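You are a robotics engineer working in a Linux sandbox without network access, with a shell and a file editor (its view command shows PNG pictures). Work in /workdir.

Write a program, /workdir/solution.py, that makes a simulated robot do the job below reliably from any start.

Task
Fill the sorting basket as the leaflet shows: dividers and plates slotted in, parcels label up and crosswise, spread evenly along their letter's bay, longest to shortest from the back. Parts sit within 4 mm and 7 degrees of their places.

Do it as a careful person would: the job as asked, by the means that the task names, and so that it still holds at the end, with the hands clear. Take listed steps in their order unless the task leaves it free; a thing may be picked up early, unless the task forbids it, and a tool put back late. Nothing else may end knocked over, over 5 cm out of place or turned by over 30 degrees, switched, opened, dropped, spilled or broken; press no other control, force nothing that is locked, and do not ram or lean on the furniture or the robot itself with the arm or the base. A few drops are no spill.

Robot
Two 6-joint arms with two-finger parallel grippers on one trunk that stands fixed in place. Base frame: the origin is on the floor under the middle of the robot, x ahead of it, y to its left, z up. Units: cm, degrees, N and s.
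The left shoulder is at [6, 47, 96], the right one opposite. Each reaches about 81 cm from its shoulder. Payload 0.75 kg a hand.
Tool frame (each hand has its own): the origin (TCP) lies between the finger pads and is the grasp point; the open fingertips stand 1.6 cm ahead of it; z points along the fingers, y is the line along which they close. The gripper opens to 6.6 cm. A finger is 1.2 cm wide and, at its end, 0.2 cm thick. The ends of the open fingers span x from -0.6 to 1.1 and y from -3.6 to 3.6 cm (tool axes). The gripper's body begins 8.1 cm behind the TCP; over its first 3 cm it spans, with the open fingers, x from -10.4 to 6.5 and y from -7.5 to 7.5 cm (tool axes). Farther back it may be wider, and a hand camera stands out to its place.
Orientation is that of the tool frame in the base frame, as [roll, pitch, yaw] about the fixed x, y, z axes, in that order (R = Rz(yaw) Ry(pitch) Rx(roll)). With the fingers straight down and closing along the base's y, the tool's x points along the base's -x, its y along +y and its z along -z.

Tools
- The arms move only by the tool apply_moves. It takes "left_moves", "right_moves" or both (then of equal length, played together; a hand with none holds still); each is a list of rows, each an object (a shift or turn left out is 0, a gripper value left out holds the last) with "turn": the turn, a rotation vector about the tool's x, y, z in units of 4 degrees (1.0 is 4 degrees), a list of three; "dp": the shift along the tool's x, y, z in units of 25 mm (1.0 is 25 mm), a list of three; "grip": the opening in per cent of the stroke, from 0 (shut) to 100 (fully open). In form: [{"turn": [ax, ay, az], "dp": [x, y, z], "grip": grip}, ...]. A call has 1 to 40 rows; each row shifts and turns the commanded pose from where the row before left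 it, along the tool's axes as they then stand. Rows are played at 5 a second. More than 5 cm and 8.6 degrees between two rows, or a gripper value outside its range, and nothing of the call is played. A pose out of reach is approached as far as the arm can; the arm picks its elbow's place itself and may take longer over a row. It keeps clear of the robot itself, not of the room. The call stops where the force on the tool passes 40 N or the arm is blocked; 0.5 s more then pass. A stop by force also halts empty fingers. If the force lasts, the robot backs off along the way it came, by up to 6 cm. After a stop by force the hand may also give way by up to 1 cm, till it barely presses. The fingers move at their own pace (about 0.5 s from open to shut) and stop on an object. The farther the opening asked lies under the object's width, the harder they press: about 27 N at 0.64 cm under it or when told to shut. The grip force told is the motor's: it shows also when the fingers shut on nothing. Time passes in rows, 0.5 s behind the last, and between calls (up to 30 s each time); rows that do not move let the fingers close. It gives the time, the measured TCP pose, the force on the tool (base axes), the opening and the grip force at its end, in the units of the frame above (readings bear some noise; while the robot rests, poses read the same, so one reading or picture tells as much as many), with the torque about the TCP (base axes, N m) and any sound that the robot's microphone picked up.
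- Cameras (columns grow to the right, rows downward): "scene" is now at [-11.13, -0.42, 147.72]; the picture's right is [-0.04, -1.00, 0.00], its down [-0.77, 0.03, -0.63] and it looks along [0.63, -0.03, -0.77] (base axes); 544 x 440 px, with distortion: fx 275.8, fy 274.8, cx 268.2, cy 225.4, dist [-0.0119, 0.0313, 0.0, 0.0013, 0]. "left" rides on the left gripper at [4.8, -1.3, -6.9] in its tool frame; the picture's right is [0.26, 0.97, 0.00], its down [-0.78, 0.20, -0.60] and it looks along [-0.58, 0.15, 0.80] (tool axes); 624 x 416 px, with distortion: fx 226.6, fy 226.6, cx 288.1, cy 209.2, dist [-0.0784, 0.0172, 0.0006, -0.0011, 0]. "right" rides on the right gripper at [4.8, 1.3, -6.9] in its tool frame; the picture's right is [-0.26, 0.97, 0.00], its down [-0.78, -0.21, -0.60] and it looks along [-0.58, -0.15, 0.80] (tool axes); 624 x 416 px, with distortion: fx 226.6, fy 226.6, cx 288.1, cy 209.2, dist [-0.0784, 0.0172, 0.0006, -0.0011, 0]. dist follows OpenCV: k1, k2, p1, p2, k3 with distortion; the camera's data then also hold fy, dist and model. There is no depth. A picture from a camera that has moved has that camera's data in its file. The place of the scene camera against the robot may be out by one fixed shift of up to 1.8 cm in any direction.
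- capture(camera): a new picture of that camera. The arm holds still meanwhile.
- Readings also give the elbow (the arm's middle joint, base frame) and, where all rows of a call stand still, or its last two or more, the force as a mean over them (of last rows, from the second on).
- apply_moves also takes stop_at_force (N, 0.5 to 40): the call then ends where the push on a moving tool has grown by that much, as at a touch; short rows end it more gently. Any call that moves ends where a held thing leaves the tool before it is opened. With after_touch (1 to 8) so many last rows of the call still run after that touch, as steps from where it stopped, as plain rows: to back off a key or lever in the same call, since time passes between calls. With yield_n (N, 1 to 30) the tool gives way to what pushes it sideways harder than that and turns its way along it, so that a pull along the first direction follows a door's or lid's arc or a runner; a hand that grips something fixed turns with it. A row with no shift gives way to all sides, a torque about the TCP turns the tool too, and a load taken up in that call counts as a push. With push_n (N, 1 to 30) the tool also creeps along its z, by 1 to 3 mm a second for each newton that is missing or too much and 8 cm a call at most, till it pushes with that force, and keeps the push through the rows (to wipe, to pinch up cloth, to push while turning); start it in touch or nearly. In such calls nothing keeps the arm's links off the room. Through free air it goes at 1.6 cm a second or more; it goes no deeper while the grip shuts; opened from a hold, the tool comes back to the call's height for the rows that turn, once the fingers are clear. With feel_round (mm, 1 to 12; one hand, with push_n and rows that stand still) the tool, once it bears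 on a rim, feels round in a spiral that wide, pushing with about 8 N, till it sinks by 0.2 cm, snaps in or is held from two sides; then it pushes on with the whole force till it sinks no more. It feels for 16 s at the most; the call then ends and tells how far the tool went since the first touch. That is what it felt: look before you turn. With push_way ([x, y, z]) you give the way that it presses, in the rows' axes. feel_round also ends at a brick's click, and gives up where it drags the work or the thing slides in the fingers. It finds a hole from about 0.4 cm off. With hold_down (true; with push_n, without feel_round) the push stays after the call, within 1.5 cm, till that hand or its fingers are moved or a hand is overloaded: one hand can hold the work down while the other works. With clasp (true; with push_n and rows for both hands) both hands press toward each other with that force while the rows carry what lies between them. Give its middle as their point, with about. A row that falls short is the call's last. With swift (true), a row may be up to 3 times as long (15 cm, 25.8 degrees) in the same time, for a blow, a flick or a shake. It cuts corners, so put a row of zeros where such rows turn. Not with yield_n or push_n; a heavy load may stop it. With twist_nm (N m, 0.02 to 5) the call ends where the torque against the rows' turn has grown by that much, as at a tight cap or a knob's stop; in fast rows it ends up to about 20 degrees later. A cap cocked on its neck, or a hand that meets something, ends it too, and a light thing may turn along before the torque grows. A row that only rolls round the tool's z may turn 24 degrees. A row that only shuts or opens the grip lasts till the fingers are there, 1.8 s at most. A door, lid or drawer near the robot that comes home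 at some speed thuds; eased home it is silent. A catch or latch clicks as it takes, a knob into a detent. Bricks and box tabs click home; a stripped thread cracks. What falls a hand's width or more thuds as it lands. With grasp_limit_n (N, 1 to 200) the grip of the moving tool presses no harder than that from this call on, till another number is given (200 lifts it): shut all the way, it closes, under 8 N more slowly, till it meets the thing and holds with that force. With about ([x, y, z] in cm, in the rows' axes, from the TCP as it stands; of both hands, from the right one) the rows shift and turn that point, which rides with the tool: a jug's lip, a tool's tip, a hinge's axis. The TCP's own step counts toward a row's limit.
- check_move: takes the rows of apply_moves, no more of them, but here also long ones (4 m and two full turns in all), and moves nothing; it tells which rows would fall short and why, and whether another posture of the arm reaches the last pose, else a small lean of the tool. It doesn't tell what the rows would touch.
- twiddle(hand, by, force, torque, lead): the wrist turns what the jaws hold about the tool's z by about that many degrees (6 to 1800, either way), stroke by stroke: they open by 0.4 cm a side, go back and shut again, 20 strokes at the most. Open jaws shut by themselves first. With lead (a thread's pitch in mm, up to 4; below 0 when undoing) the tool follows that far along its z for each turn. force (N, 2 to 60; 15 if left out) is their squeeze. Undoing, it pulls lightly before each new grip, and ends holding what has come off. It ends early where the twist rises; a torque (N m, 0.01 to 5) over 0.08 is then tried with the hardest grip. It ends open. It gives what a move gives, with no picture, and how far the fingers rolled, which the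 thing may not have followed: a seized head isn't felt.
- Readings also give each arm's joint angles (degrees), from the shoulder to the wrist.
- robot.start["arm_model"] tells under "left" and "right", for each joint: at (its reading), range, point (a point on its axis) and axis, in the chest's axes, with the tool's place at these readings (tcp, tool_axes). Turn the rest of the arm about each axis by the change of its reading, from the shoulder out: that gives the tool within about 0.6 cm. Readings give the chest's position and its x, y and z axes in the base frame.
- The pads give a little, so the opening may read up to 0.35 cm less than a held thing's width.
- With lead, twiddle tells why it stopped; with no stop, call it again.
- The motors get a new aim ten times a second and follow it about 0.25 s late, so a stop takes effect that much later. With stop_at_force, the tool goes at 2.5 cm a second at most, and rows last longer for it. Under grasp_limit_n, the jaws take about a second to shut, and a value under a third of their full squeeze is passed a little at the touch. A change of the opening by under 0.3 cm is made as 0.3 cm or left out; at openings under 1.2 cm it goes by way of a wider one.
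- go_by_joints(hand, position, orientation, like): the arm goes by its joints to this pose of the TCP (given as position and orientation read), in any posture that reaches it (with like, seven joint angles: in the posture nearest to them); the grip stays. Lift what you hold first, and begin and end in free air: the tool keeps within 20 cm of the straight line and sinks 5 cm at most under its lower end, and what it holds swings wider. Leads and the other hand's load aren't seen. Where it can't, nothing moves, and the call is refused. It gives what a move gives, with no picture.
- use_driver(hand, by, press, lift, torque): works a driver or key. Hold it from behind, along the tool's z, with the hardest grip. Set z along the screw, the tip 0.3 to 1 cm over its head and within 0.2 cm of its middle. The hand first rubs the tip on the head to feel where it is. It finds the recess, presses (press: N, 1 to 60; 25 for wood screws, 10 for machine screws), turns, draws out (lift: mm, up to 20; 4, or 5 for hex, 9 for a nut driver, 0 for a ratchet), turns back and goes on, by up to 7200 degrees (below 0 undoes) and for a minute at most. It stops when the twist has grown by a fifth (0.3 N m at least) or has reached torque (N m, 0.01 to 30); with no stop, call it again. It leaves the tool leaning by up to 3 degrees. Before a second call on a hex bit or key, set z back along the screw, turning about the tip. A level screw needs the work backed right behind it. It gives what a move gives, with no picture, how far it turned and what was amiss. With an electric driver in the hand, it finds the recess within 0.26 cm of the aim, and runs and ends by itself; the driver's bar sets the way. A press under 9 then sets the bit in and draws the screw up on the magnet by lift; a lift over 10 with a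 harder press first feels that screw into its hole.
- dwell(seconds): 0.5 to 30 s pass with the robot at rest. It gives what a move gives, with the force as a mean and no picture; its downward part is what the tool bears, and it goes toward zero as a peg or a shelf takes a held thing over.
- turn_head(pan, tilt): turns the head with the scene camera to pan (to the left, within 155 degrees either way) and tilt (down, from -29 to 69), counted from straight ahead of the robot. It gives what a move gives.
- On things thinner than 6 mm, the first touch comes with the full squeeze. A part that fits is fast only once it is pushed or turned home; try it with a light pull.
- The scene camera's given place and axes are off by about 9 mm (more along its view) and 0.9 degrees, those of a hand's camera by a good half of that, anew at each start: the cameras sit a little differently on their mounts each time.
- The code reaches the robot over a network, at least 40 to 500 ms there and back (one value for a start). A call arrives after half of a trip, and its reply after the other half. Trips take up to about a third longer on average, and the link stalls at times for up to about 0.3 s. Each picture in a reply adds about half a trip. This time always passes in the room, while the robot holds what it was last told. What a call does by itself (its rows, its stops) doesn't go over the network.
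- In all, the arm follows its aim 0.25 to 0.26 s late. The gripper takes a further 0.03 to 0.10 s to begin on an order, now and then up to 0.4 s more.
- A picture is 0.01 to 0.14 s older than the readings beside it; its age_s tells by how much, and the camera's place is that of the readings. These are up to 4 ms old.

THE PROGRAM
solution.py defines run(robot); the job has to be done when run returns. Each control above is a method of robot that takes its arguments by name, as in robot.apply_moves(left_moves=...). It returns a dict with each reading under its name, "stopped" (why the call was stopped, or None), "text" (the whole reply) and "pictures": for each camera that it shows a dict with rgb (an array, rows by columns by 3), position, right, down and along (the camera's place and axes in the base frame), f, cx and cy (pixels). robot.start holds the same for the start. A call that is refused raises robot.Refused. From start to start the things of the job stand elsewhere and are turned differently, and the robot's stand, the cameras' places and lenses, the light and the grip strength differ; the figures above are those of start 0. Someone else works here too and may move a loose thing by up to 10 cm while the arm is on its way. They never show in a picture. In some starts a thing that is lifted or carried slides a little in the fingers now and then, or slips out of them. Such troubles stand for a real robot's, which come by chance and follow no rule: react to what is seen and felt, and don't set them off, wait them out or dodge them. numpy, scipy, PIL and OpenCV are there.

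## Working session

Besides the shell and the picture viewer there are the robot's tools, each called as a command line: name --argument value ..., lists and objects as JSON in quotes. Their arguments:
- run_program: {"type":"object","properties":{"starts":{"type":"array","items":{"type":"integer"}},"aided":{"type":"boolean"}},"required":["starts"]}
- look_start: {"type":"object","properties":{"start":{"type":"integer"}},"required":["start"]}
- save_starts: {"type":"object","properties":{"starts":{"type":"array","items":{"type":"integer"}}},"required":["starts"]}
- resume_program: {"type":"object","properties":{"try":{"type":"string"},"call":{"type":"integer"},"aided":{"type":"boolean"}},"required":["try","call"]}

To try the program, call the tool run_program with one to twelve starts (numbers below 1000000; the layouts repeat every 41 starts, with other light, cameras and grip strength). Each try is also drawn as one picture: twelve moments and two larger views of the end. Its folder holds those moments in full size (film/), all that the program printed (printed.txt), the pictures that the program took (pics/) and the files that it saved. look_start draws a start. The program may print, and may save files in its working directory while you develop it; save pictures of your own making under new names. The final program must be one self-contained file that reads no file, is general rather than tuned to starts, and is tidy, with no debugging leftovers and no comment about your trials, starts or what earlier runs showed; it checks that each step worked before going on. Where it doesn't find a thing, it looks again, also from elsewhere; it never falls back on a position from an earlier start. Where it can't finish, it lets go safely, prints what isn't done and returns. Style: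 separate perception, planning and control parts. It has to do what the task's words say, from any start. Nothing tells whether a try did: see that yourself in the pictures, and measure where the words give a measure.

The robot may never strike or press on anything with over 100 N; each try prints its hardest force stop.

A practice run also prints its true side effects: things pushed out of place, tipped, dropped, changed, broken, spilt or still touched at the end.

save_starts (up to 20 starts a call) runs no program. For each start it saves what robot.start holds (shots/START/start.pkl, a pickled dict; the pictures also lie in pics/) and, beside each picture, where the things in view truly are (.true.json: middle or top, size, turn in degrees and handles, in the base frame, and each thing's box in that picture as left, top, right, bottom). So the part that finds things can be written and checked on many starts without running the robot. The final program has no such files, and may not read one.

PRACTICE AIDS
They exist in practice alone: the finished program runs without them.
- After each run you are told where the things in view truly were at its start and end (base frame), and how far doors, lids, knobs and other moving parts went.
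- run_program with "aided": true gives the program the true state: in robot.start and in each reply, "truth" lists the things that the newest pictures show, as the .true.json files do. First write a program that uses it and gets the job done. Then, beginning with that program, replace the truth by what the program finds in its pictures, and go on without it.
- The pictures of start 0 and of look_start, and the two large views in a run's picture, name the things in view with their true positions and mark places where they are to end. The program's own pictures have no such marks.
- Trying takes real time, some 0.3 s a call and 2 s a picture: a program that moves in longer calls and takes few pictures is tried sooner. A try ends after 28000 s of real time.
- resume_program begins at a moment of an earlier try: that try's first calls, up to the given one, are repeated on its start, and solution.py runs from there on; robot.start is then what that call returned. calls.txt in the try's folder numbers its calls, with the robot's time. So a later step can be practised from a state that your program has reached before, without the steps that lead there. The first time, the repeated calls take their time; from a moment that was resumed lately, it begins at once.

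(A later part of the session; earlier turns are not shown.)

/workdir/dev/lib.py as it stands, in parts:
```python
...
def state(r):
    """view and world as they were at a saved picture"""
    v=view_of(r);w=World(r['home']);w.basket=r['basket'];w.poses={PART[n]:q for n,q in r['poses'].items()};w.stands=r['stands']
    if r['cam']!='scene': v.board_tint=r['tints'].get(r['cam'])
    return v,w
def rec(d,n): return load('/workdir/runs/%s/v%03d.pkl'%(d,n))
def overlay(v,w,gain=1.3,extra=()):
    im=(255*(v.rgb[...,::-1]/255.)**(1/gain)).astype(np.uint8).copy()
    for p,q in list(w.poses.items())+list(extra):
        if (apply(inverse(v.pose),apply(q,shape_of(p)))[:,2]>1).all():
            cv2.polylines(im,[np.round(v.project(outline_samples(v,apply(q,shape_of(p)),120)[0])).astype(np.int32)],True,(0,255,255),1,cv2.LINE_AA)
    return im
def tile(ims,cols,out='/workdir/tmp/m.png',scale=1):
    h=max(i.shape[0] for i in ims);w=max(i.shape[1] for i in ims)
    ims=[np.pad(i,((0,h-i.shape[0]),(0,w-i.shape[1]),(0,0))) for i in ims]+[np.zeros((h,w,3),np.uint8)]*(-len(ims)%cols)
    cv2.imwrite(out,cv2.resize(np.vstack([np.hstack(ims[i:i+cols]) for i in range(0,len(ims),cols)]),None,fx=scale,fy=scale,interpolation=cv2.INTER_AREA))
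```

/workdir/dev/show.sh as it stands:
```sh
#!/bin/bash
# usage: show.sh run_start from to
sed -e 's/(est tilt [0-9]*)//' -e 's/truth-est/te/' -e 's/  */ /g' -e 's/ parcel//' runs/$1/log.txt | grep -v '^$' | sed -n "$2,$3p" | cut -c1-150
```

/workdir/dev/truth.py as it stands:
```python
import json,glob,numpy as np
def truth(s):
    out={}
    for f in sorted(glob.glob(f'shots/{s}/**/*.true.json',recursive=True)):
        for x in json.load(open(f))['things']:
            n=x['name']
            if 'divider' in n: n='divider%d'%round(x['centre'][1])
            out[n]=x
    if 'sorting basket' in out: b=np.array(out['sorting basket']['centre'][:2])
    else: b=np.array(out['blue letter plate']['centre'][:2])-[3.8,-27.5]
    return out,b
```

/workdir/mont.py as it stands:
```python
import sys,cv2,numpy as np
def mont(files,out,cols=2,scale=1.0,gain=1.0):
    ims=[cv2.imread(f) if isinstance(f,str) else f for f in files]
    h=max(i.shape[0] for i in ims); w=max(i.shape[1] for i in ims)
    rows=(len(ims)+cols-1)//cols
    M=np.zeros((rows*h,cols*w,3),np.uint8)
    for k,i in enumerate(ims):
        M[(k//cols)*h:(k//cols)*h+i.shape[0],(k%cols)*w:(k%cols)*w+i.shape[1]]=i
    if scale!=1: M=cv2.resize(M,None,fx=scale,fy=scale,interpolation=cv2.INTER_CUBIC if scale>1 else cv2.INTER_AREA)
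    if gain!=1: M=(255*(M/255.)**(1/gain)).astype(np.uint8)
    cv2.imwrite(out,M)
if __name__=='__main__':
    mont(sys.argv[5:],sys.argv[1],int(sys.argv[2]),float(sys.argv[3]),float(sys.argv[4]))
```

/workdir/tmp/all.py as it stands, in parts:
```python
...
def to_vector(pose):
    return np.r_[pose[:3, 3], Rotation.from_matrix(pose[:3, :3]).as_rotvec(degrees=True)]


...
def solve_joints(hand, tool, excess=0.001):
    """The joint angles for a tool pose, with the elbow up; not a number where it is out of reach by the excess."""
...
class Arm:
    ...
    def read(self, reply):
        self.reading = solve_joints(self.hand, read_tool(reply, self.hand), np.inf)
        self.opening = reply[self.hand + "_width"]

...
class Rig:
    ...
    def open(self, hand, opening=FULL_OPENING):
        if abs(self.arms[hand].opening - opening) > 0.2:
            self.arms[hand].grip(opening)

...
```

```bash
cd /workdir && cat dev/harness.py dev/aid.py dev/lib.py dev/t2.py dev/puts.py tmp/tr.py; ls runs/017_start4 | head -20; wc -l runs/017_*/log.txt
```

```text
# ---- dev harness
import pickle, time, traceback
np.set_printoptions(precision=2,suppress=True,linewidth=220)
T0=time.time()
def LOG(*a):
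    with open('log.txt','a') as f: print(*a,file=f)
DOWN=np.diag([-1.,1,-1,1])
class Spy:
    """records every picture with the truth"""
    def __init__(s,robot): s.r=robot;s.start=robot.start;s.n=0;s.truth={};s.note('',robot.start);s.calls=0;s.tag='';s.rig=None;s.t=0
    def note(s,cam,r):
        for t in r.get('truth',[]):
            k=t['name']
            if 'divider' in k:
                old=[q for q in s.truth if 'divider' in q]
                k=min(old,key=lambda q:np.linalg.norm(np.subtract(s.truth[q]['centre'],t['centre']))) if len(old)==2 else 'divider%d'%len(old)
            s.truth[k]=t
    def __getattr__(s,k):
        f=getattr(s.r,k)
        if k=='Refused': return f
        def g(**a):
            s.calls+=1;r=f(**a);s.t=r.get('time_s',s.t)
            if r.get('stopped'): LOG('  STOP',s.calls,r['stopped'])
            if k=='capture':
                cam=a['camera'];s.note(cam,r);s.last=r;rig=s.rig;d=dict(pic=r['pictures'][cam],cam=cam,truth=r.get('truth'),tag=s.tag,call=s.calls)
                if rig is not None and rig.world is not None:
                    w=rig.world
                    d.update(opening={h:rig.arms[h].opening for h in HANDS},tools={h:rig.arms[h].tool for h in HANDS},errors={h:m.errors for h,m in rig.calibration.models.items()},told_mount={h:m.told_mount for h,m in rig.calibration.models.items()},basket=w.basket,home=w.home,
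                        poses={p.name:q for p,q in w.poses.items()},stands=list(w.stands),tints=dict(s.eyes.tints),held={h:v and (v.part.name,v.grip,v.width) for h,v in rig.held.items()})
                pickle.dump(d,open('v%03d.pkl'%s.n,'wb'));s.n+=1
            return r
        return g

# ---- dev: truth helpers
BY_NAME={p.name:p for p in PARTS};BY_NAME.update({'blue letter plate':PLATES[0],'green letter plate':PLATES[1],'yellow letter plate':PLATES[2]})
def true_pose(t):
    if 'divider' in t['name']: return flat_pose(*t['centre'],wrap(t['yaw']+90,180))
    return flat_pose(*t['centre'],t['yaw'])@turn('x',180 if t.get('tilt',0)>135 else 0)
def true_world(things,b=None):
    things=list(things)
    for t in things:
        if t['name']=='sorting basket': b=t['centre'][:2]
    w=World(flat_pose(*b,BASKET_FLOOR,0))
    D=sorted([t for t in things if 'divider' in t['name']],key=lambda t:-t['centre'][1])
    for p,t in list(zip(DIVIDERS,D))+[(BY_NAME[t['name']],t) for t in things if t['name'] in BY_NAME]:
        w.poses[p]=true_pose(t)
        if p.kind!='parcel': w.stands.append(stand_of(p,w.poses[p]))
    return w
def gauge(home,b): return home@inverse(flat_pose(b[0],b[1],BASKET_FLOOR,0))
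def guarded(f):
    def run(robot):
        try: f(robot)
        except Exception: LOG(traceback.format_exc()[-1500:])
    return run
def seed_world(S,w):
    T=S.truth;b=T['sorting basket']['centre'][:2];S.G=gauge(w.home,b);tw=true_world(T.values(),b)
    w.poses={p:S.G@q for p,q in tw.poses.items()};w.stands=[(S.G@q,h) for q,h in tw.stands]
def truth_for(S,part,near):
    c=[t for t in S.truth.values() if (BY_NAME.get(t['name']) is part) or (part.kind=='divider' and 'divider' in t['name'])]
    if not c: return None
    return min(c,key=lambda t:np.linalg.norm(apply(S.G,[t['centre']])[0]-near[:3,3]))
def truth_error(S,part,pose,fresh=True):
    t=truth_for(S,part,pose)
    if t is None or (fresh and not any(t is x for x in S.last.get('truth',[]))): return 'unseen'
    p=S.G@true_pose(t)
    return 'truth-est %s yaw %.0f tilt %s (est tilt %.0f)'%((p-pose)[:3,3],wrap(yaw_of(p)-yaw_of(pose)),t.get('tilt'),np.degrees(np.arccos(np.clip(pose[2,2],-1,1))))
class TrueEyes:
    def __init__(s,rig,S): s.rig,s.S=rig,S
    def floor(s,v):
        w=s.rig.world;f=sight_floor(v,w.basket,1.5)
        if f is None: return 'no floor'
        B=v.pose@inverse(f.camera);mid=shift(*f.middle);e=to_vector(inverse(w.basket@mid)@B@mid)
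        if f.holes>80 and abs(e[:2]).max()<.4: w.move_basket(w.basket@mid@flat_pose(e[0],e[1],0,e[5])@inverse(mid))
        return 'floor %d lead %.0f %s'%(f.holes,f.lead,e)
    def confirm(s,part,hand):
        s.S.tag='confirm '+part.name;v=s.rig.picture(hand);w=s.rig.world
        p=s.S.G@true_pose(truth_for(s.S,part,w.poses[part]))
        if abs(wrap(yaw_of(p)-yaw_of(w.poses[part])))>150: p=p@turn('z',180)
        w.poses[part]=p;return p
    def check_grip(s,hand):
        h=s.rig.held[hand];s.S.tag='grip '+h.part.name;v=s.rig.picture(hand)
        LOG('  v%d grip'%(s.S.n-1),truth_error(s.S,h.part,v.tool@inverse(h.grip)),s.floor(v))
    def check_offer(s,giver):
        h=s.rig.held[giver];s.S.tag='offer '+h.part.name;v=s.rig.picture(other(giver))
        LOG('  v%d offer'%(s.S.n-1),truth_error(s.S,h.part,s.rig.arms[giver].tool@inverse(h.grip)))
    def result(s,part,hand):
        s.S.tag='result '+part.name;s.rig.open(hand);v=s.rig.picture(hand);f=s.floor(v);w=s.rig.world
        LOG('  v%d RESULT'%(s.S.n-1),truth_error(s.S,part,w.poses[part]),f)
def describe(st):
    if isinstance(st,Handover): return 'handover to %s at %s'%(st.hand,st.pose[:3,3])
    G=st.pose@st.grip
    return '%s axis %s pad %s lean %.0f tip %.0f at %s'%(st.hand,'xyz'[np.argmax(abs(st.grip[:3,1]))],apply(st.grip,[PAD])[0],np.degrees(np.arccos(np.clip(-G[2,2],-1,1))),difference(G,st.tool)[1],st.pose[:3,3])
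import glob,pickle,sys,time
sys.path.insert(0,'/workdir');sys.path.insert(0,'/workdir/dev')
exec(compile(''.join(open(f).read() for f in sorted(glob.glob('/workdir/src/*.py'))),'/workdir/tmp/all.py','exec'))
open('/workdir/tmp/all.py','w').write(''.join(open(f).read() for f in sorted(glob.glob('/workdir/src/*.py'))))
np.set_printoptions(precision=2,suppress=True,linewidth=220)
from mont import mont
from truth import truth
def load(f): return pickle.load(open(f,'rb'))
exec(open('/workdir/dev/aid.py').read())
def views_of(d,tag=None):
    out=[]
    for f in sorted(glob.glob(d+'/v*.pkl')):
        r=load(f);r['n']=int(f[-7:-4])
        if tag is None or r['tag'].startswith(tag): out.append(r)
    return out
def cal_of(r):
    C=Calibration.__new__(Calibration);C.sightings=[];C.baskets=[];C.fingers={}
    C.models={h:ArmModel(h,r['told_mount'][h],e if e.ndim==2 else np.array([e[:6],0*e[:6],0*e[:6],e[6:]])) for h,e in r['errors'].items()}
    return C
def view_of(r,C=None):
    if r['cam']=='scene': return View(r['pic'])
    return (C or cal_of(r)).correct(View(r['pic'],r['cam'],r['opening'][r['cam']]))
def recal(d):
    """new-style calibration for an old run"""
    A=views_of(d);V=[r for r in A if r['tag']=='cal' and r['cam']!='scene'];last=A[len(V)+1];C=cal_of(last);C.new_basket_place(last['home'])
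    for r in V:
        s=sight_floor(view_of(r,C),last['home'],1.5)
        if s and s.lead>4: C.sightings.append((s,0))
    B=C._fit()
    for h in 2*HANDS: B=C.add_fingers(h)
    return C,B
def crop_overlay(v,shapes,centre,half=70,z=4,gain=1.4,lines=()):
    c=np.round(v.project(np.array([centre],float))[0]).astype(int)
    M=np.array([[z,0,(half-c[0])*z],[0,z,(half-c[1])*z]],float)
    im=cv2.warpAffine(v.rgb[...,::-1].copy(),M,(2*half*z,2*half*z),flags=cv2.INTER_CUBIC);im=(255*(im/255.)**(1/gain)).astype(np.uint8)
    for pts,col in shapes:
        p=v.project(outline_samples(v,pts,120)[0])@M[:,:2].T+M[:,2];cv2.polylines(im,[np.round(p).astype(np.int32)],True,col,1,cv2.LINE_AA)
    for pts,col in lines:
        for p in v.project(pts)@M[:,:2].T+M[:,2]: cv2.circle(im,tuple(np.round(p).astype(int)),1,col,-1)
    return im
PART={p.name:p for p in PARTS}
def held_of(r):
    for h in HANDS:
        if r['held'][h]: n,g,w=r['held'][h];return h,PART[n],r['tools'][h]@inverse(g)
def state(r):
    """view and world as they were at a saved picture"""
    v=view_of(r);w=World(r['home']);w.basket=r['basket'];w.poses={PART[n]:q for n,q in r['poses'].items()};w.stands=r['stands']
    if r['cam']!='scene': v.board_tint=r['tints'].get(r['cam'])
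    return v,w
def rec(d,n): return load('/workdir/runs/%s/v%03d.pkl'%(d,n))
def overlay(v,w,gain=1.3,extra=()):
    im=(255*(v.rgb[...,::-1]/255.)**(1/gain)).astype(np.uint8).copy()
    for p,q in list(w.poses.items())+list(extra):
        if (apply(inverse(v.pose),apply(q,shape_of(p)))[:,2]>1).all():
            cv2.polylines(im,[np.round(v.project(outline_samples(v,apply(q,shape_of(p)),120)[0])).astype(np.int32)],True,(0,255,255),1,cv2.LINE_AA)
    return im
def tile(ims,cols,out='/workdir/tmp/m.png',scale=1):
    h=max(i.shape[0] for i in ims);w=max(i.shape[1] for i in ims)
    ims=[np.pad(i,((0,h-i.shape[0]),(0,w-i.shape[1]),(0,0))) for i in ims]+[np.zeros((h,w,3),np.uint8)]*(-len(ims)%cols)
    cv2.imwrite(out,cv2.resize(np.vstack([np.hstack(ims[i:i+cols]) for i in range(0,len(ims),cols)]),None,fx=scale,fy=scale,interpolation=cv2.INTER_AREA))
exec(open('/workdir/dev/lib.py').read())
def lean(r): 
    G=r.pose@r.grip
    return 'l%d/t%d'%(round(np.degrees(np.arccos(np.clip(-G[2,2],-1,1)))),round(difference(G,r.tool)[1]))
def ax(g): return 'xyz'[np.argmax(abs(g[:3,1]))]
def sim(s,kinds,limit):
    T,b=truth(s);w=true_world(T.values(),b);out=[]
    if b[0]>43: w.basket=working_places(w)[0]
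    t0=time.time()
    for p in PARTS:
        if p not in w.poses: continue
        if p.kind[:2] not in kinds: w.poses[p]=w.target(p);continue
        txt=p.name.split()[0 if p.kind!='plate' else 1]+':';c0=None
        try:
            for it in range(4):
                r,c=Planner(w,p,w.target(p)).from_rest(w.poses[p])
                if c>30:
                    c2,pl=best_working_place(w,p)
                    if c2<c-5: w.move_basket(pl);txt+=' SLIDE%s'%np.round((pl-w.home)[:2,3]);c0=99
                    r,c=Planner(w,p,w.target(p)).from_rest(w.poses[p])
                if not r: raise Trouble()
                c0=c0 or c;P=Planner(w,p,w.target(p));h,g,wd=r.hand,r.grip,r.width
                txt+=' %.0f %s%s(%s)'%(c,h[0],ax(g),lean(r))
                for k in range(3):
                    st=P.from_hand(h,g,wd)
                    if st is None: raise Trouble()
                    if isinstance(st,Handover): h,g,wd=st.hand,st.grip,st.width;txt+='>>%s%s'%(h[0],ax(g))
                    else: break
                w.poses[p]=st.pose;done=difference(st.pose,w.target(p))[0]<.01
                txt+='->%s(%s)'%('T' if done else 'R%d,%d'%tuple(st.pose[:2,3]),lean(st))
                if done: break
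        except Trouble as e:
            txt+=' FAIL';w.poses[p]=w.target(p);c0=99
        if c0>limit: out.append(txt)
    print(s,b,'%.0fs'%(time.time()-t0),' | '.join(out),flush=True)
if __name__=='__main__':
    for s in map(int,sys.argv[3:]): sim(s,sys.argv[1],float(sys.argv[2]))
import sys,re,glob
rows=[]
for f in sum((sorted(glob.glob('/workdir/runs/%s/log.txt'%a)) for a in sys.argv[1:]),[]):
    put=grip=None
    for l in open(f):
        if l.startswith(' put'): put=l
        if ' grip ' in l: grip=l
        m=re.search(r'RESULT (\w+) parcel \+\d \[(.*?)\]',l)
        if m and put:
            e=[float(x) for x in m.group(2).split()]
            if abs(e[0])<2 and abs(e[1])<2:
                pad=re.search(r'pad \[(.*?)\] lean (\d+) tip (\d+)',put);g=re.search(r'truth-est \[(.*?)\]',grip);t=re.search(r'truth-est \[(.*?)\]',l)
                d=[round(float(a)-float(b),2) for a,b in zip(g.group(1).split(),t.group(1).split())] if g and t else None
                rows.append((m.group(1),int(pad.group(3)),put.split()[1][0],'padz',pad.group(1).split()[2],'landed x',e[1],'y',-e[0],'inhand',d,'unseen' in grip,f.split('/')[3][4:]))
            put=None
for r in sorted(rows): print(*r)
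exec(open('/workdir/dev/lib.py').read())
d=sys.argv[1];T={};last=None
for r in views_of('runs/'+d):
    now={t['name']:t for t in r['truth'] or [] if 'divider' not in t['name']}
    T.update(now)
    if 'sorting basket' not in now: continue
    b=now['sorting basket'];B=flat_pose(*b['centre'][:2],BASKET_FLOOR,b['yaw']+90)
    row={p.name[:5]:(inverse(B)@true_pose(now[p.name])-p.place)[:2,3] for p in PARCELS if p.name in now}
    row={k:v for k,v in row.items() if abs(v).max()<2.5}
    last=last or {}
    if any(k not in last or abs(v-last[k]).max()>.25 for k,v in row.items()) or r["tag"] in ("slide","end","relocate"):
        print(r['n'],r['tag'][:14],b['centre'][:2],b['yaw'],' '.join('%s %.1f,%.1f'%(k,*v) for k,v in row.items()));last.update(row)
calls.txt
film
film.png
log.txt
pics
printed.txt
solution.py
v000.pkl
v001.pkl
v002.pkl
v003.pkl
v004.pkl
v005.pkl
v006.pkl
v007.pkl
v008.pkl
v009.pkl
v010.pkl
v011.pkl
v012.pkl
  263 runs/017_start0/log.txt
  252 runs/017_start12/log.txt
   54 runs/017_start15/log.txt
  795 runs/017_start4/log.txt
 1364 total
```

```bash
cd /workdir && dev/show.sh 017_start4 1 140
```

```text
home [61.38 2.15] 0.928858378565231 t=101 real 80 call 32 v14
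survey t=144 real 171 call 55 v25 missing []
 plate B te [-0.34 0.08 -0.05] yaw -1 tilt 0 
 left divider te [-0.61 0.25 -0. ] yaw 0 tilt 0 
slide to [-12.97 -2.21] t=144 real 171 call 55 v25
 basket [0.02 0.06 0.08] [0.02 0.06] 0.08
 basket [ 0.05 0.02 -0.05] [0.07 0.08] 0.03
 both [ 0.11 -0.19 -0.64] at [-9.22 -2.35 -1.2 ] lead [[-0.9, 0.1, -0.5], [-0.6, 0.0, 0.2]] [1.43, 1.43]
 both [-0.04 -0.02 -0.04] at [-11.91 -2. -0.1 ] lead [[-0.8, 0.1, -0.5], [-0.5, -0.0, 0.2]] [1.43, 1.39]
 both [ 0.04 0.01 -0.03] at [-12.53 -1.97 0.05] lead [[-0.9, 0.1, -0.5], [-0.7, -0.0, 0.2]] [1.39, 1.39]
 basket [-0.1 -0.01 0.03] [-12.6 -2.19] 0.08
left divider t=291 real 298 call 108 v42
slide to [-14.93 -4.24] t=291 real 303 call 108 v42
 basket [0.02 0.08 0.05] [-12.54 -2.21] 0.16
 basket [ 0.04 0.19 -0. ] [-12.5 -2.01] 0.16
 both [ 0.1 -0.23 -0.72] at [-13.93 -3.76 0.02] lead [[-0.2, -0.1, -0.6], [-0.7, -0.4, -0.6]] [1.43, 1.43]
 both [ 0.05 -0.09 -0.07] at [-14.41 -4.2 -0.04] lead [[-0.4, 0.1, -0.6], [-0.9, -0.3, -0.5]] [1.46, 1.43]
 both [ 0.17 -0.01 -0.03] at [-14.58 -4.26 -0.38] lead [[-0.6, 0.2, -0.4], [-0.9, -0.1, -0.3]] [1.46, 1.46]
 both [0.02 0.03 0.08] at [-14.93 -4.26 -0.63] lead [[-0.7, 0.3, -0.3], [-0.7, -0.0, -0.2]] [1.5, 1.46]
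 basket [-0.07 -0.09 0.05] [-14.93 -4.59] -0.58
 pick right axis y pad [-2. 0. 1.9] lean 30 tip 0 at [ 61.37 -34.12 79.7 ]
 v53 confirm moved 0.12 0 te [-0.63 0.38 -0. ] yaw -0 tilt 0 
 put right axis y pad [-2. 0. 1.9] lean 30 tip 0 at [46.42 3.12 80.1 ]
 v54 grip unseen te [-0.5 0.15 0.07] yaw 1 tilt 1 
 basket [-0.33 -0.18 -0.12] [-15.26 -4.77] -0.70
 v55 grip unseen te [-0.44 0.17 0.11] yaw -0 tilt 1 
 seated [ 0.33 -0.05 0.01 0.47 -0.28 0.04]
 v56 RESULT left divider +0 [0. 0. 0. 0.] te [ 0.03 0.17 -0. ] yaw -0 tilt 0 
right divider t=399 real 432 call 167 v57
 pick right axis y pad [0. 0. 1.9] lean 0 tip 0 at [ 60.71 -39.32 79.7 ]
 v57 confirm moved 0.16 0 te [0.11 0.42 0. ] yaw -0 tilt 0 
 put right axis y pad [-0.05 0. 1.98] lean 0 tip 0 at [46.1 -8.21 80.1 ]
 v58 grip unseen te [0.07 0.11 0.1 ] yaw -0 tilt 0 
 basket [ 0.17 -0.01 0.1 ] [-15.14 -4.8 ] -0.45
 v59 grip unseen te [ 0.1 0.13 -0.05] yaw 0 tilt 0 
 seated [ 0.01 0. 0.14 -0.28 0.22 -0.13]
 v60 RESULT right divider +0 [0. 0. 0. 0.] te [ 0.17 0.11 -0. ] yaw -1 tilt 0 
slide to [-12.97 -2.21] t=440 real 477 call 190 v61
 basket [0.18 0.18 0.06] [-14.97 -4.6 ] -0.38
 basket [0.03 0.22 0. ] [-14.94 -4.38] -0.38
 both [-0.05 -0.15 -0.52] at [-13.63 -2.65 -1.24] lead [[-0.0, 0.2, 0.3], [0.1, 0.4, -0.2]] [1.36, 1.46]
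 both [-1.55 -0.11 0.05] at [-14.7 -2.04 -0.3 ] lead [[-0.1, 0.0, 0.3], [0.1, 0.2, -0.2]] [1.36, 1.46]
 both [-0.11 0.01 -0.05] at [-13.77 -1.49 0.51] lead [[0.2, -0.3, -0.1], [0.1, -0.2, -0.4]] [1.36, 1.43]
 both [ 0.05 -0.04 0.04] at [-13.19 -1.94 0.58] lead [[0.3, -0.3, -0.1], [0.0, -0.1, -0.5]] [1.36, 1.43]
 basket [ 1.5 -0.08 0.03] [-11.65 -2.2 ] 0.61
plate A t=542 real 583 call 242 v80
slide to [-15.03 1.76] t=542 real 586 call 242 v80
 basket [0.03 0.06 0.02] [-11.6 -2.21] 0.58
 basket [ 0.02 0.21 -0. ] [-11.59 -2. ] 0.57
 both [0. 0. 0.] at [-13.7 1.59 -0.24] lead [[-0.3, 0.3, 0.0], [-0.4, 0.2, -0.5]] [1.39, 1.46]
 both [-0. 0. 0.] at [-14.26 2.05 -0.24] lead [[-0.7, 0.2, 0.1], [-0.7, 0.1, -0.6]] [1.39, 1.46]
 both [0. 0. 0.] at [-14.77 2.35 0.9 ] lead [[-0.5, 0.1, 0.1], [-0.9, -0.0, -0.5]] [1.39, 1.46]
 both [ 0. -0. 0.] at [-14.89 2.38 1. ] lead [[-0.3, -0.0, 0.1], [-1.2, -0.2, -0.5]] [1.39, 1.46]
 both [0. 0. 0.] at [-15.12 2.21 0.27] lead [[-0.1, -0.2, 0.1], [-1.1, -0.3, -0.5]] [1.39, 1.46]
 basket unseen [-15.16 1.96] 0.27
 pick right axis x pad [0. 0. 1.5] lean 50 tip 0 at [ 65.91 -25.38 78.55]
 v93 confirm moved 0.35 3 te [ 0.03 0.23 -0.05] yaw 3 tilt 0 
 put right axis x pad [0. 0.11 1.51] lean 50 tip 0 at [61.5 -6.74 89.8 ]
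 v94 grip moved 0.20 1 te [-0.05 0.19 0.31] yaw 2 tilt 1 
 basket unseen [-15.16 1.96] 0.27
 v95 grip moved 0.04 0 te [-0.06 0.14 0.34] yaw 3 tilt 2 
 basket unseen [-15.16 1.96] 0.27
 peck failed [-0.08 0.04 1.27 -0.03 0.04 0.23]
 peck failed [ 0.06 -0.04 1.33 0.25 0.31 -0.04]
 peck failed [ 0.15 0.24 1.48 0.17 0.1 -0.19]
 peck failed [ 0.03 -0.03 1.31 0.05 0.12 -0.28]
 peck failed [-0.3 -0.16 1.22 0.06 0.19 -0.1 ]
 peck failed [ 0.04 -0.22 1.22 -0.06 0.12 0.23]
 peck failed [-0.19 0.17 1.27 0.17 0.17 0.08]
 peck failed [ 0.34 -0.01 1.24 -0.06 -0.16 -0.07]
 peck failed [-0.17 0.32 1.61 0.2 0.22 -0.07]
 peck failed [-0.08 -0.29 1.27 0.13 -0.09 0.21]
 peck failed [ 0.28 -0.16 1.31 -0.06 0.12 0.04]
 peck failed [ 0.12 0.29 1.33 -0.11 0.24 -0.05]
 peck failed [-0.47 0.07 1.36 0.09 0.24 -0.06]
 peck failed [ 0.09 -0.23 1.27 0.22 0.12 -0.15]
 EXC Trouble('the plate A does not go in')
 TROUBLE t=741 real 849 call 364 v96 NoneType: None
 RELOCATE t=745 real 854 call 366 v96
 basket [ 0.06 -0.57 -0.3 ] [-15.08 1.39] -0.04
 put right axis x pad [0.01 0.01 1.71] lean 49 tip 0 at [61.52 -7.4 89.8 ]
 v98 grip moved 0.31 2 te [-0.07 0.1 0.25] yaw 1 tilt 2 
 basket unseen [-15.08 1.39] -0.04
 v99 grip moved 0.10 1 te [-0. 0.22 0.3 ] yaw 1 tilt 1 
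 basket unseen [-15.08 1.39] -0.04
 peck failed [-0.07 0.02 1.18 -0.11 0.18 -0.21]
 peck failed [ 0.07 -0.03 1.21 0.07 -0.04 -0.22]
 peck failed [-0.13 0.07 1.31 0.19 0.08 0.22]
 peck failed [ 0.04 -0.17 1.21 0.16 0.02 0.17]
 peck failed [ 0.18 0.31 1.29 0.29 0.15 -0.2 ]
 seated [ 0.23 0.07 -0.09 0.11 -0.17 -0.2 ]
 basket unseen [-15.08 1.39] -0.04
 v101 RESULT plate A +1 [22.34 -0. 0. 0. ] te [-0.02 -0.06 0. ] yaw 1 tilt 0 
 pick right axis y pad [1. 0. 1.7] lean 70 tip 0 at [61.55 -7.4 89.8 ]
 basket [ 0.15 -0.39 -0.04] [-14.9 0.99] -0.03
 v102 confirm moved 0.47 1 te [-0.2 0.37 0. ] yaw -0 tilt 0 
 pick right axis y pad [1. 0. 1.7] lean 70 tip 0 at [61.74 -7.83 89.8 ]
 v103 confirm moved 0.00 2 te [-0.2 0.37 0. ] yaw -2 tilt 0 
 pass handover to left at [ 37. -6. 101.]
 v104 grip unseen te [-0.69 0.45 -0.01] yaw -0 tilt 0 
 v105 offer moved 0.17 0 te [-0.57 0.56 0.02] yaw -0 tilt 0 
 put left axis y pad [-1.04 0. -0.03] lean 50 tip 0 at [61.34 14.56 89.8 ]
 v106 grip moved 0.04 0 te [-0.21 0.85 0.04] yaw -0 tilt 1 
 basket unseen [-14.9 1.01] -0.02
 v107 grip moved 0.02 0 te [-0.17 0.83 0.01] yaw 0 tilt 0 
 basket unseen [-14.9 1.01] -0.02
 peck failed [ 0. 0.04 1.45 0.04 -0.08 -0.08]
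 peck failed [ 0.01 -0.13 1.47 0.03 -0.19 -0.19]
 peck failed [-0.07 0.02 1.47 -0.09 -0.17 -0.23]
 peck failed [-0.07 0.24 1.44 -0.19 -0.56 0.19]
 seated [ 0.2 0.11 0.34 0.07 0.2 -0.19]
 basket unseen [-14.9 1.01] -0.02
 basket unseen [-14.9 1.01] -0.02
 basket [0.15 0.34 0.96] [-14.76 1.36] 0.93
 v110 RESULT plate A +2 [-0. 0. 0. 0.] te [-0.03 0.09 0. ] yaw -1 tilt 0 
plate B t=946 real 1093 call 480 v111
slide to [-14.93 -4.24] t=946 real 1094 call 480 v111
 basket [0.05 0.06 0.09] [-14.71 1.43] 1.02
 basket [-0.02 0.23 -0.01] [-14.74 1.66] 1.02
 both [ 0.01 -0.18 -0.44] at [-14.86 -3.5 0.88] lead [[0.2, -0.4, -0.2], [-0.3, -0.3, 0.0]] [1.39, 1.43]
 both [-0.01 -0.11 -0.13] at [-14.94 -4.09 0.18] lead [[0.3, -0.3, -0.3], [-0.4, -0.2, -0.0]] [1.39, 1.43]
 basket [-0.05 -0.07 -0.14] [-14.92 -4.41] 0.04
 pick right axis x pad [0. 0. 1.5] lean 50 tip 0 at [ 74.96 -25.22 78.55]
 v118 confirm moved 0.45 2 te [-0. 0.38 -0.05] yaw 1 tilt 0 
 pick right axis x pad [0. 0. 1.5] lean 50 tip 0 at [ 74.62 -25.52 78.55]
 v119 confirm moved 0.08 0 te [ 0.06 0.33 -0.05] yaw 1 tilt 0 
 STOP 519 stopped in row 7 (right hand): the force on the tool passed its limit at 40 N (the readings are from after the stop); the commanded pose is 
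 EXC Trouble('a move was stopped: stopped in row 7 (right hand): the force on the tool passed its limit at 40 N (the readings are from after the stop)
 TROUBLE t=1020 real 1166 call 519 v120 NoneType: None
 STOP 521 stopped in row 9 (right hand): the force on the tool passed its limit at 40 N (the readings are from after the stop); the commanded pose is 
 put right axis x pad [0. 0.07 1.41] lean 50 tip 0 at [ 61.69 -13.18 89.8 ]
 STOP 522 stopped in row 6 (right hand): the arm was blocked; the commanded pose is now the measured one
 EXC Trouble('a move was stopped: stopped in row 6 (right hand): the arm was blocked; the commanded pose is now the measured one')
 TROUBLE t=1026 real 1178 call 522 v120 NoneType: None
 RELOCATE t=1030 real 1184 call 524 v120
 basket [-0. 0.26 -0.34] [-17.25 -4.23] -2.52
 put right axis x pad [0. 0.07 1.41] lean 50 tip 0 at [ 58.86 -13.66 89.8 ]
 v122 grip unseen te [ 0.53 0.09 -0.1 ] yaw 3 tilt 17 
 basket unseen [-17.25 -4.23] -2.52
 v123 grip unseen te [ 0.54 0.08 -0.01] yaw 3 tilt 17 
```

```bash
cd /workdir && sed -n 510,526p runs/017_start4/calls.txt | cut -c1-400; dev/show.sh 017_start4 141 230
```

```text
510 1001.6 s apply_moves
511 1007.2 s apply_moves
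512 1007.6 s capture
513 1009.1 s apply_moves
514 1009.6 s capture
515 1011.0 s apply_moves
516 1012.9 s apply_moves
517 1015.9 s apply_moves
518 1017.7 s apply_moves
519 1020.0 s apply_moves
520 1021.2 s apply_moves
521 1023.8 s apply_moves
522 1025.9 s apply_moves
523 1027.1 s apply_moves
524 1030.1 s apply_moves
525 1036.8 s apply_moves
526 1037.2 s capture
 basket unseen [-17.25 -4.23] -2.52
 seated [-0.12 0.33 0.61 0.83 0.76 -0.92]
 basket unseen [-17.25 -4.23] -2.52
 basket unseen [-17.28 -4.14] -2.54
 v126 RESULT plate B +2 None 
 SEARCH plate B [ 58.83 -13.58 89.8 ] t=1081 real 1237 call 546 v127
 SEARCHED [ 63.85 -19.61 78.55 -0.02 0.01 -165.2 ] te [ 1.2 -1.19 -2.55] yaw -84 tilt 90 t=1107 real 1256 call 554 v131
slide to [-15.03 1.76] t=1107 real 1257 call 554 v131
 basket [ 0.07 -0.04 0.01] [-17.2 -4.18] -2.53
 basket [-0. 0.26 0.08] [-17.2 -3.92] -2.46
 both [ 0.03 -0.14 -0.34] at [-15.65 1.1 -1.17] lead [[-0.3, 0.8, -0.5], [-0.1, 0.3, -0.5]] [1.43, 1.43]
 both [ 0.01 -0.08 -0.1 ] at [-15.31 1.81 -0.5 ] lead [[-0.3, 0.8, -0.5], [0.1, 0.3, -0.5]] [1.43, 1.43]
 both [0.03 0.03 0.1 ] at [-15.22 1.91 -0.31] lead [[-0.3, 0.8, -0.5], [0.3, 0.3, -0.5]] [1.43, 1.43]
 basket [ 0.07 -0.08 0.01] [-15.18 1.58] -0.30
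 pick right axis y pad [1. 0. 1.7] lean 20 tip 0 at [ 63.85 -19.61 78.55]
 v140 confirm moved 0.00 0 te [ 1.2 -1.19 -2.55] yaw -84 tilt 90 
 MISS 0.4 0.0
 EXC Trouble('the fingers missed the plate B')
 TROUBLE t=1185 real 1336 call 595 v141 NoneType: None
 RELOCATE t=1187 real 1337 call 596 v141
 SEARCH plate B [ 63.85 -19.61 78.55] t=1197 real 1345 call 600 v143
 SEARCHED [ 65.34 -20.93 75.99 -77.99 53.44 -53.43] te [-0.29 0.14 0.01] yaw 180 tilt 90 t=1218 real 1360 call 607 v146
 EXC Traceback (most recent call last):
 File "solution.py", line 2728, in wrapped
 try: action(*a)
 ~~~~~~^^^^
 File "solution.py", line 2496, in step
 raise NoWay(f"no way to bring the {part.name} to its place")
<run_path>.NoWay: no way to bring the plate B to its place
plate C t=1218 real 1360 call 607 v146
 pick right axis x pad [0. 0. 1.5] lean 50 tip 0 at [ 70.38 -25.31 78.56]
 v149 RESULT plate C +3 None 
 v149 confirm GONE
 SEARCH plate C [ 70.38 -25.31 78.56] t=1241 real 1376 call 615 v150
 SEARCHED [ 66.76 -26.43 78.55 -0.02 0.01 -88.78] te [-0.22 0.46 0.05] yaw -2 tilt 4 t=1257 real 1389 call 621 v153
 pick right axis x pad [0. 0. 1.5] lean 50 tip 0 at [ 66.76 -26.43 78.55]
 v153 confirm moved 0.41 0 te [0.14 0.28 0.05] yaw -2 tilt 4 
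 pick right axis x pad [0. 0. 1.5] lean 50 tip 0 at [ 66.39 -26.25 78.55]
 v154 confirm moved 0.06 0 te [0.19 0.24 0.06] yaw -2 tilt 4 
 put right axis x pad [0. 0.23 1.5 ] lean 51 tip 0 at [61.33 -7.33 89.8 ]
 v155 grip moved 0.22 2 te [0.12 0.19 0.13] yaw -2 tilt 3 
 basket unseen [-15.22 1.54] -0.31
 v156 grip moved 0.11 2 te [0.06 0.19 0.26] yaw -2 tilt 1 
 basket unseen [-15.22 1.54] -0.31
 peck failed [-0.11 -0.15 1.26 -0.15 0.05 0.15]
 peck failed [ 0.05 0.09 1.44 -0.02 0.61 -0.27]
 peck failed [-0.03 0.01 1.34 -0.22 0.41 -0.2 ]
 peck failed [ 0.16 -0.28 1.21 -0.36 0.06 0.16]
 peck failed [-0.29 0.17 1.74 -0.08 0.45 0.14]
 peck failed [ 0. 0.12 1.54 0.17 0.38 -0.09]
 peck failed [0.11 0.09 1.57 0.45 0.22 0.18]
 seated [ 0.22 0.02 0.09 0.18 -0.17 0.5 ]
 basket unseen [-15.22 1.54] -0.31
 v158 RESULT plate C +1 [0. 0. 0. 0.] te [ 0.04 -0.1 0. ] yaw -1 tilt 0 
slide to [-12.97 -2.21] t=1370 real 1524 call 691 v159
 basket [0.07 0.02 0.06] [-15.12 1.58] -0.07
 basket [-0.01 0.22 0.01] [-15.14 1.81] -0.07
 both [ 0.08 -0.15 -0.53] at [-13.59 -1.47 0.22] lead [[0.0, -0.6, -0.1], [-0.3, -0.7, -0.4]] [1.43, 1.43]
 both [-0.02 -0.12 -0.03] at [-13.22 -2.19 0.04] lead [[0.1, -0.5, -0.1], [-0.3, -0.6, -0.5]] [1.43, 1.43]
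 basket [ 0.05 -0.13 -0.06] [-13.13 -2.53] -0.02
thick t=1483 real 1624 call 740 v175
 pick left axis y pad [0. 0. 0.4] lean 10 tip 0 at [65.39 41.14 77.8 ]
 v175 confirm moved 0.69 5 te [-0.02 -0.09 0.1 ] yaw -2 tilt 0 
 pick left axis y pad [-2.1 0. 0.4] lean 20 tip 0 at [64.98 40.6 77.7 ]
 v176 confirm moved 0.09 2 te [-0.05 0. 0.09] yaw 0 tilt 0 
 put left axis y pad [-2.24 0. 0.37] lean 20 tip 25 at [56.73 10.84 78.2 ]
 v177 grip moved 0.27 4 te [-0.14 -0.06 -0.04] yaw -0 tilt 30 
 v178 grip moved 0.06 0 te [-0.13 0.03 0.05] yaw 0 tilt 27 
 basket unseen [-13.1 -2.61] -0.06
 v179 RESULT thick +0 [ 0.09 0.01 -0. 1.3 ] te [-0.17 0.05 0. ] yaw -0 tilt 0 
flat t=1549 real 1685 call 770 v180
 pick right axis y pad [-1.4 0. -0.4] lean 10 tip 0 at [ 56.28 -25.95 76.76]
 v183 RESULT flat +3 None 
 v183 confirm GONE
 SEARCH flat [ 56.28 -25.95 76.76] t=1579 real 1706 call 779 v184
 SEARCHED [ 53.02 -26.23 76.75 137.83 115.73 0. ] te [-0.19 0.13 -0.05] yaw -179 tilt 180 t=1594 real 1717 call 785 v187
 pick right axis y pad [-2.1 0. -0.4] lean 10 tip 0 at [ 53.02 -26.23 76.75]
 v187 confirm moved 0.26 1 te [-0.38 0.3 -0.05] yaw -180 tilt 180 
 pass handover to left at [ 44. 0. 101.]
 v188 grip unseen te [-0.32 0.45 -0.13] yaw 180 tilt 90 
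 v189 offer moved 0.57 179 te [-0.02 0.05 0.13] yaw 0 tilt 90 
 pass handover to left at [ 37. 0. 107.]
 v190 grip unseen te [0.11 0.24 0.32] yaw -1 tilt 65 
 v191 offer moved 0.43 1 te [-0.16 0.09 0.02] yaw -0 tilt 65 
 pass handover to left at [ 37. 0. 107.]
 v192 grip unseen te [-0.18 0.13 0.15] yaw -0 tilt 65 
 v193 offer moved 0.17 0 te [-0.15 0.1 0.04] yaw -0 tilt 65 
 put left axis y pad [-0.84 0. 0.35] lean 10 tip 13 at [49.79 10.71 77.15]
 v194 grip moved 0.41 0 te [-0.19 0.29 0.35] yaw 1 tilt 13 
 put left axis y pad [-1.15 -0.02 0.62] lean 10 tip 7 at [49.77 10.74 77.15]
```

View /workdir/runs/017_start4/film.png

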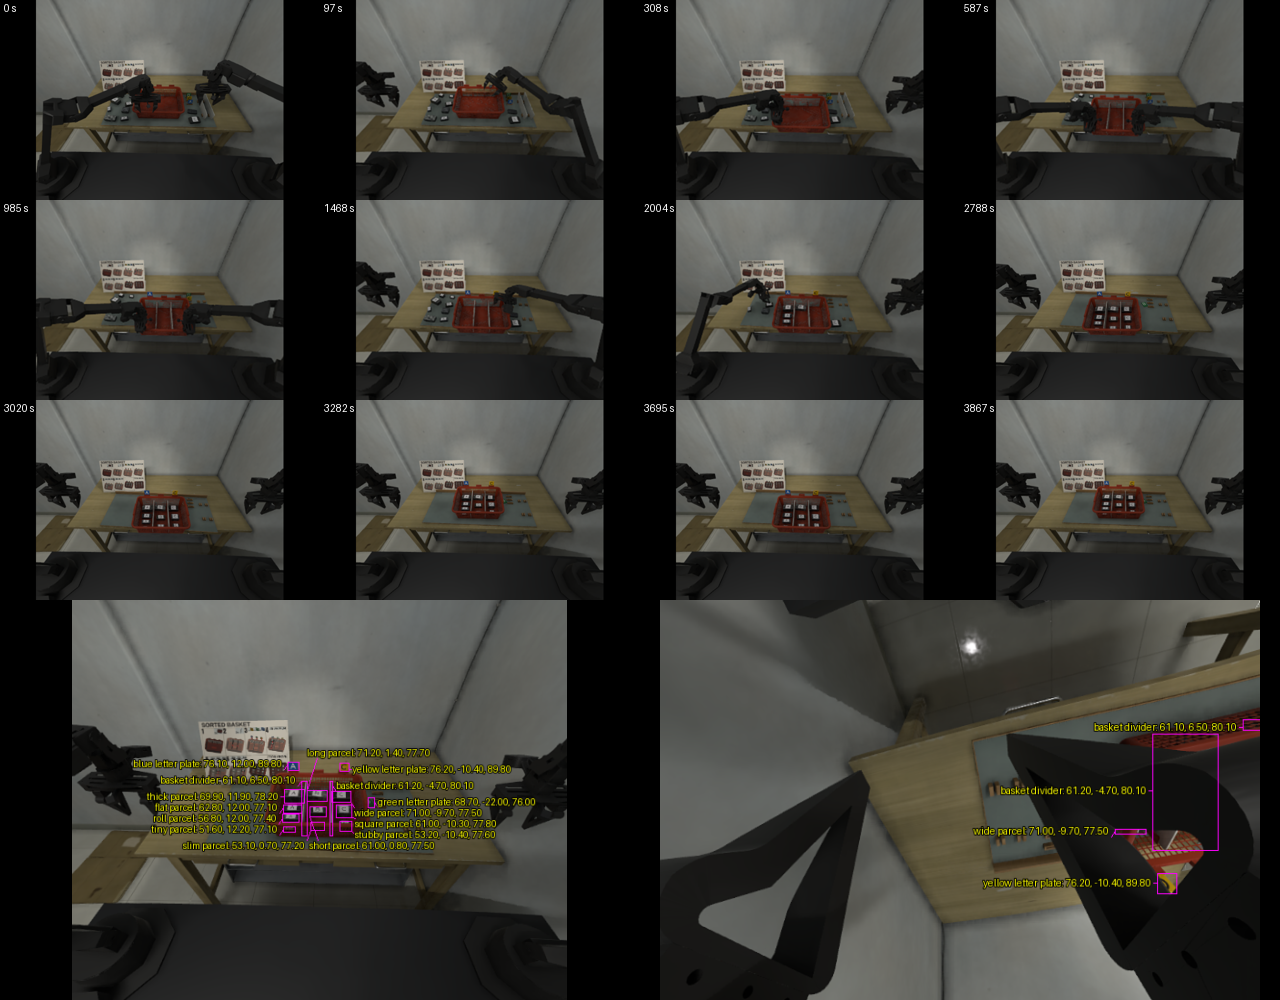

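```bash
cd /workdir && cat runs/017_start4/printed.txt | head -40; cat > tmp/a.py <<'E'
exec(open('/workdir/dev/lib.py').read())
ims=[]
for n in (118,119,120,121):
    r=rec('017_start4',n);v,w=state(r);ims.append(overlay(v,w) if r['cam']!='scene' else v.rgb[...,::-1].copy())
    print(n,r['tag'],r['cam'],[(t['name'],t['centre'],t['yaw'],t.get('tilt')) for t in r['truth'] if 'parcel' not in t['name'] or 'flat' in t['name']])
    print(to_vector(r['tools']['right']), solve_joints('right',r['tools']['right']))
tile(ims,2)
E
python3 tmp/a.py
```

```text
trouble: the plate A does not go in
trouble: a move was stopped: stopped in row 7 (right hand): the force on the tool passed its limit at 40 N (the readings are from after the stop); the commanded pose is now the measured one
trouble: a move was stopped: stopped in row 6 (right hand): the arm was blocked; the commanded pose is now the measured one
trouble: the fingers missed the plate B
no way to bring the plate B to its place
no way to bring the long parcel to its place
trouble: a move was stopped: stopped in row 5 (right hand): the held thing left the tool; the commanded pose is now the measured one
trouble: a move was stopped: stopped in row 4 (right hand): the held thing left the tool; the commanded pose is now the measured one
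no way to bring the wide parcel to its place
trouble: something is in the way of the right arm
no way to bring the plate B to its place
no way to bring the long parcel to its place
no way to bring the wide parcel to its place
no way to bring the plate B to its place
no way to bring the long parcel to its place
no way to bring the wide parcel to its place
trouble: the fingers missed the basket's rim
no way to bring the plate B to its place
no way to bring the long parcel to its place
no way to bring the wide parcel to its place
no way to bring the plate B to its place
no way to bring the long parcel to its place
no way to bring the wide parcel to its place
no way to bring the plate B to its place
no way to bring the long parcel to its place
no way to bring the wide parcel to its place
Not in place: plate B, long parcel, wide parcel.Traceback (most recent call last):
  File "/workdir/tmp/a.py", line 5, in <module>
    print(n,r['tag'],r['cam'],[(t['name'],t['centre'],t['yaw'],t.get('tilt')) for t in r['truth'] if 'parcel' not in t['name'] or 'flat' in t['name']])
                                                      ~^^^^^^^
KeyError: 'yaw'
```

View /workdir/tmp/m.png

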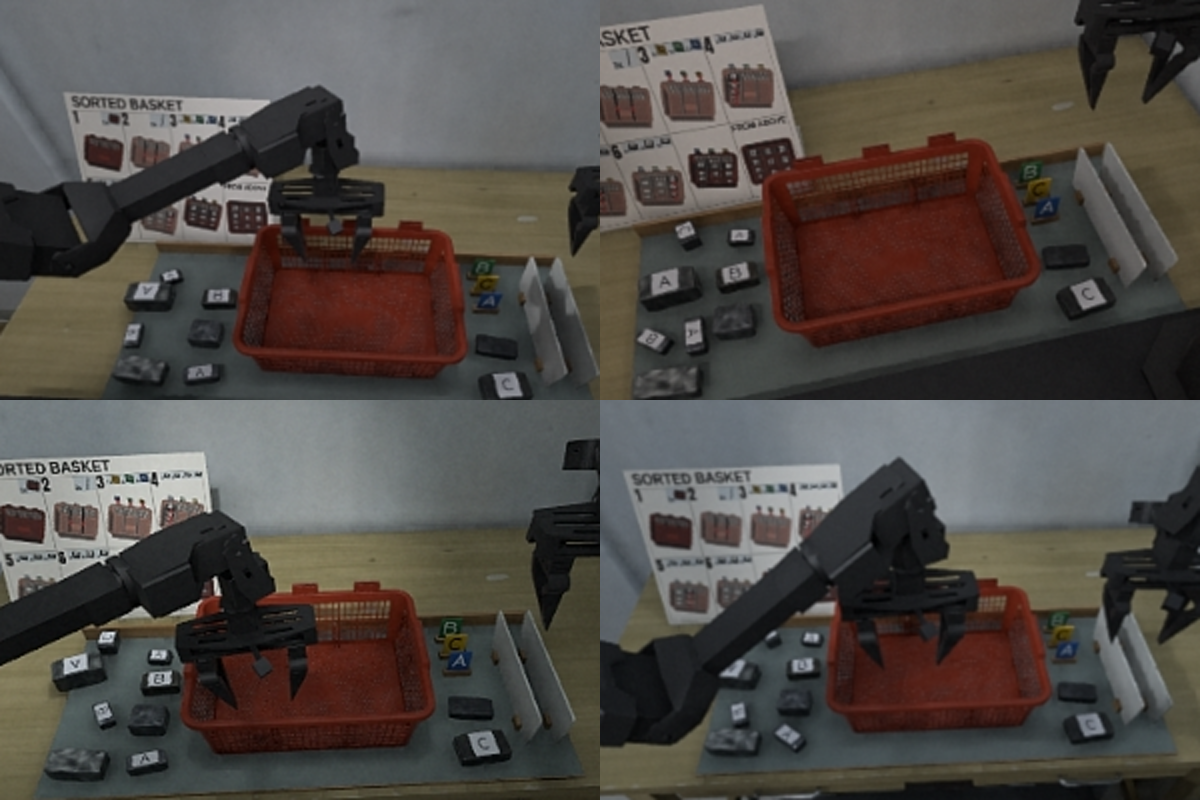

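```bash
cd /workdir && sed -i "s/t\['yaw'\]/t.get('yaw')/" tmp/a.py && python3 tmp/a.py
```

```text
118 confirm plate B right [('basket divider', [46.1, 2.4, 80.1], -90.0, 0), ('basket divider', [46.2, -8.8, 80.1], -90.0, 0), ('blue letter plate', [61.2, 8.0, 89.9], -90.0, 0), ('green letter plate', [74.0, -26.5, 78.5], -90.0, 0), ('yellow letter plate', [69.5, -26.5, 78.5], -90.0, 0), ('flat parcel', [55.5, -27.0, 76.7], -98.0, 180), ('right drawer of the table', [59.8, -29.0, 65.5], None, None)]
[ 71.48 -25.64  87.38  -1.97 129.52   1.32] [ 22.55  48.56  63.56 -40.31  24.6   51.36]
119 confirm plate B right [('basket divider', [46.1, 2.4, 80.1], -90.0, 0), ('basket divider', [46.2, -8.8, 80.1], -90.0, 0), ('blue letter plate', [61.2, 8.0, 89.9], -90.0, 0), ('green letter plate', [74.0, -26.5, 78.5], -90.0, 0), ('yellow letter plate', [69.5, -26.5, 78.5], -90.0, 0), ('flat parcel', [55.5, -27.0, 76.7], -98.0, 180), ('right drawer of the table', [59.8, -29.0, 65.5], None, None)]
[ 70.84 -25.54  87.26  -0.38 129.83   0.45] [ 23.29  47.85  65.   -43.23  25.63  55.54]
120 relocate scene [('basket divider', [44.1, 2.7, 80.1], -93.0, 0), ('basket divider', [43.8, -8.5, 80.1], -93.0, 0), ('blue letter plate', [59.4, 7.6, 89.8], -92.0, 0), ('green letter plate', [28.7, -46.5, 104.8], -90.0, 33), ('yellow letter plate', [65.9, -27.2, 78.6], -92.0, 5), ('flat parcel', [52.2, -27.1, 76.7], -100.0, 180)]
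[ 30.96 -46.19 107.57  -0.2  179.76   0.04] [  1.84 -20.79 108.13   0.02  92.42   1.71]
121 relocate left [('basket divider', [44.1, 2.7, 80.1], -93.0, 0), ('basket divider', [43.8, -8.5, 80.1], -93.0, 0), ('blue letter plate', [59.4, 7.6, 89.8], -92.0, 0), ('green letter plate', [28.6, -46.5, 104.8], -90.0, 33), ('yellow letter plate', [65.9, -27.2, 78.6], -92.0, 5), ('flat parcel', [52.2, -27.1, 76.7], -100.0, 180), ('sorting basket', [43.8, -3.0, 82.2], -93.0, 0)]
[ 30.96 -46.19 107.57  -0.2  179.76   0.04] [  1.84 -20.79 108.13   0.02  92.42   1.71]
```

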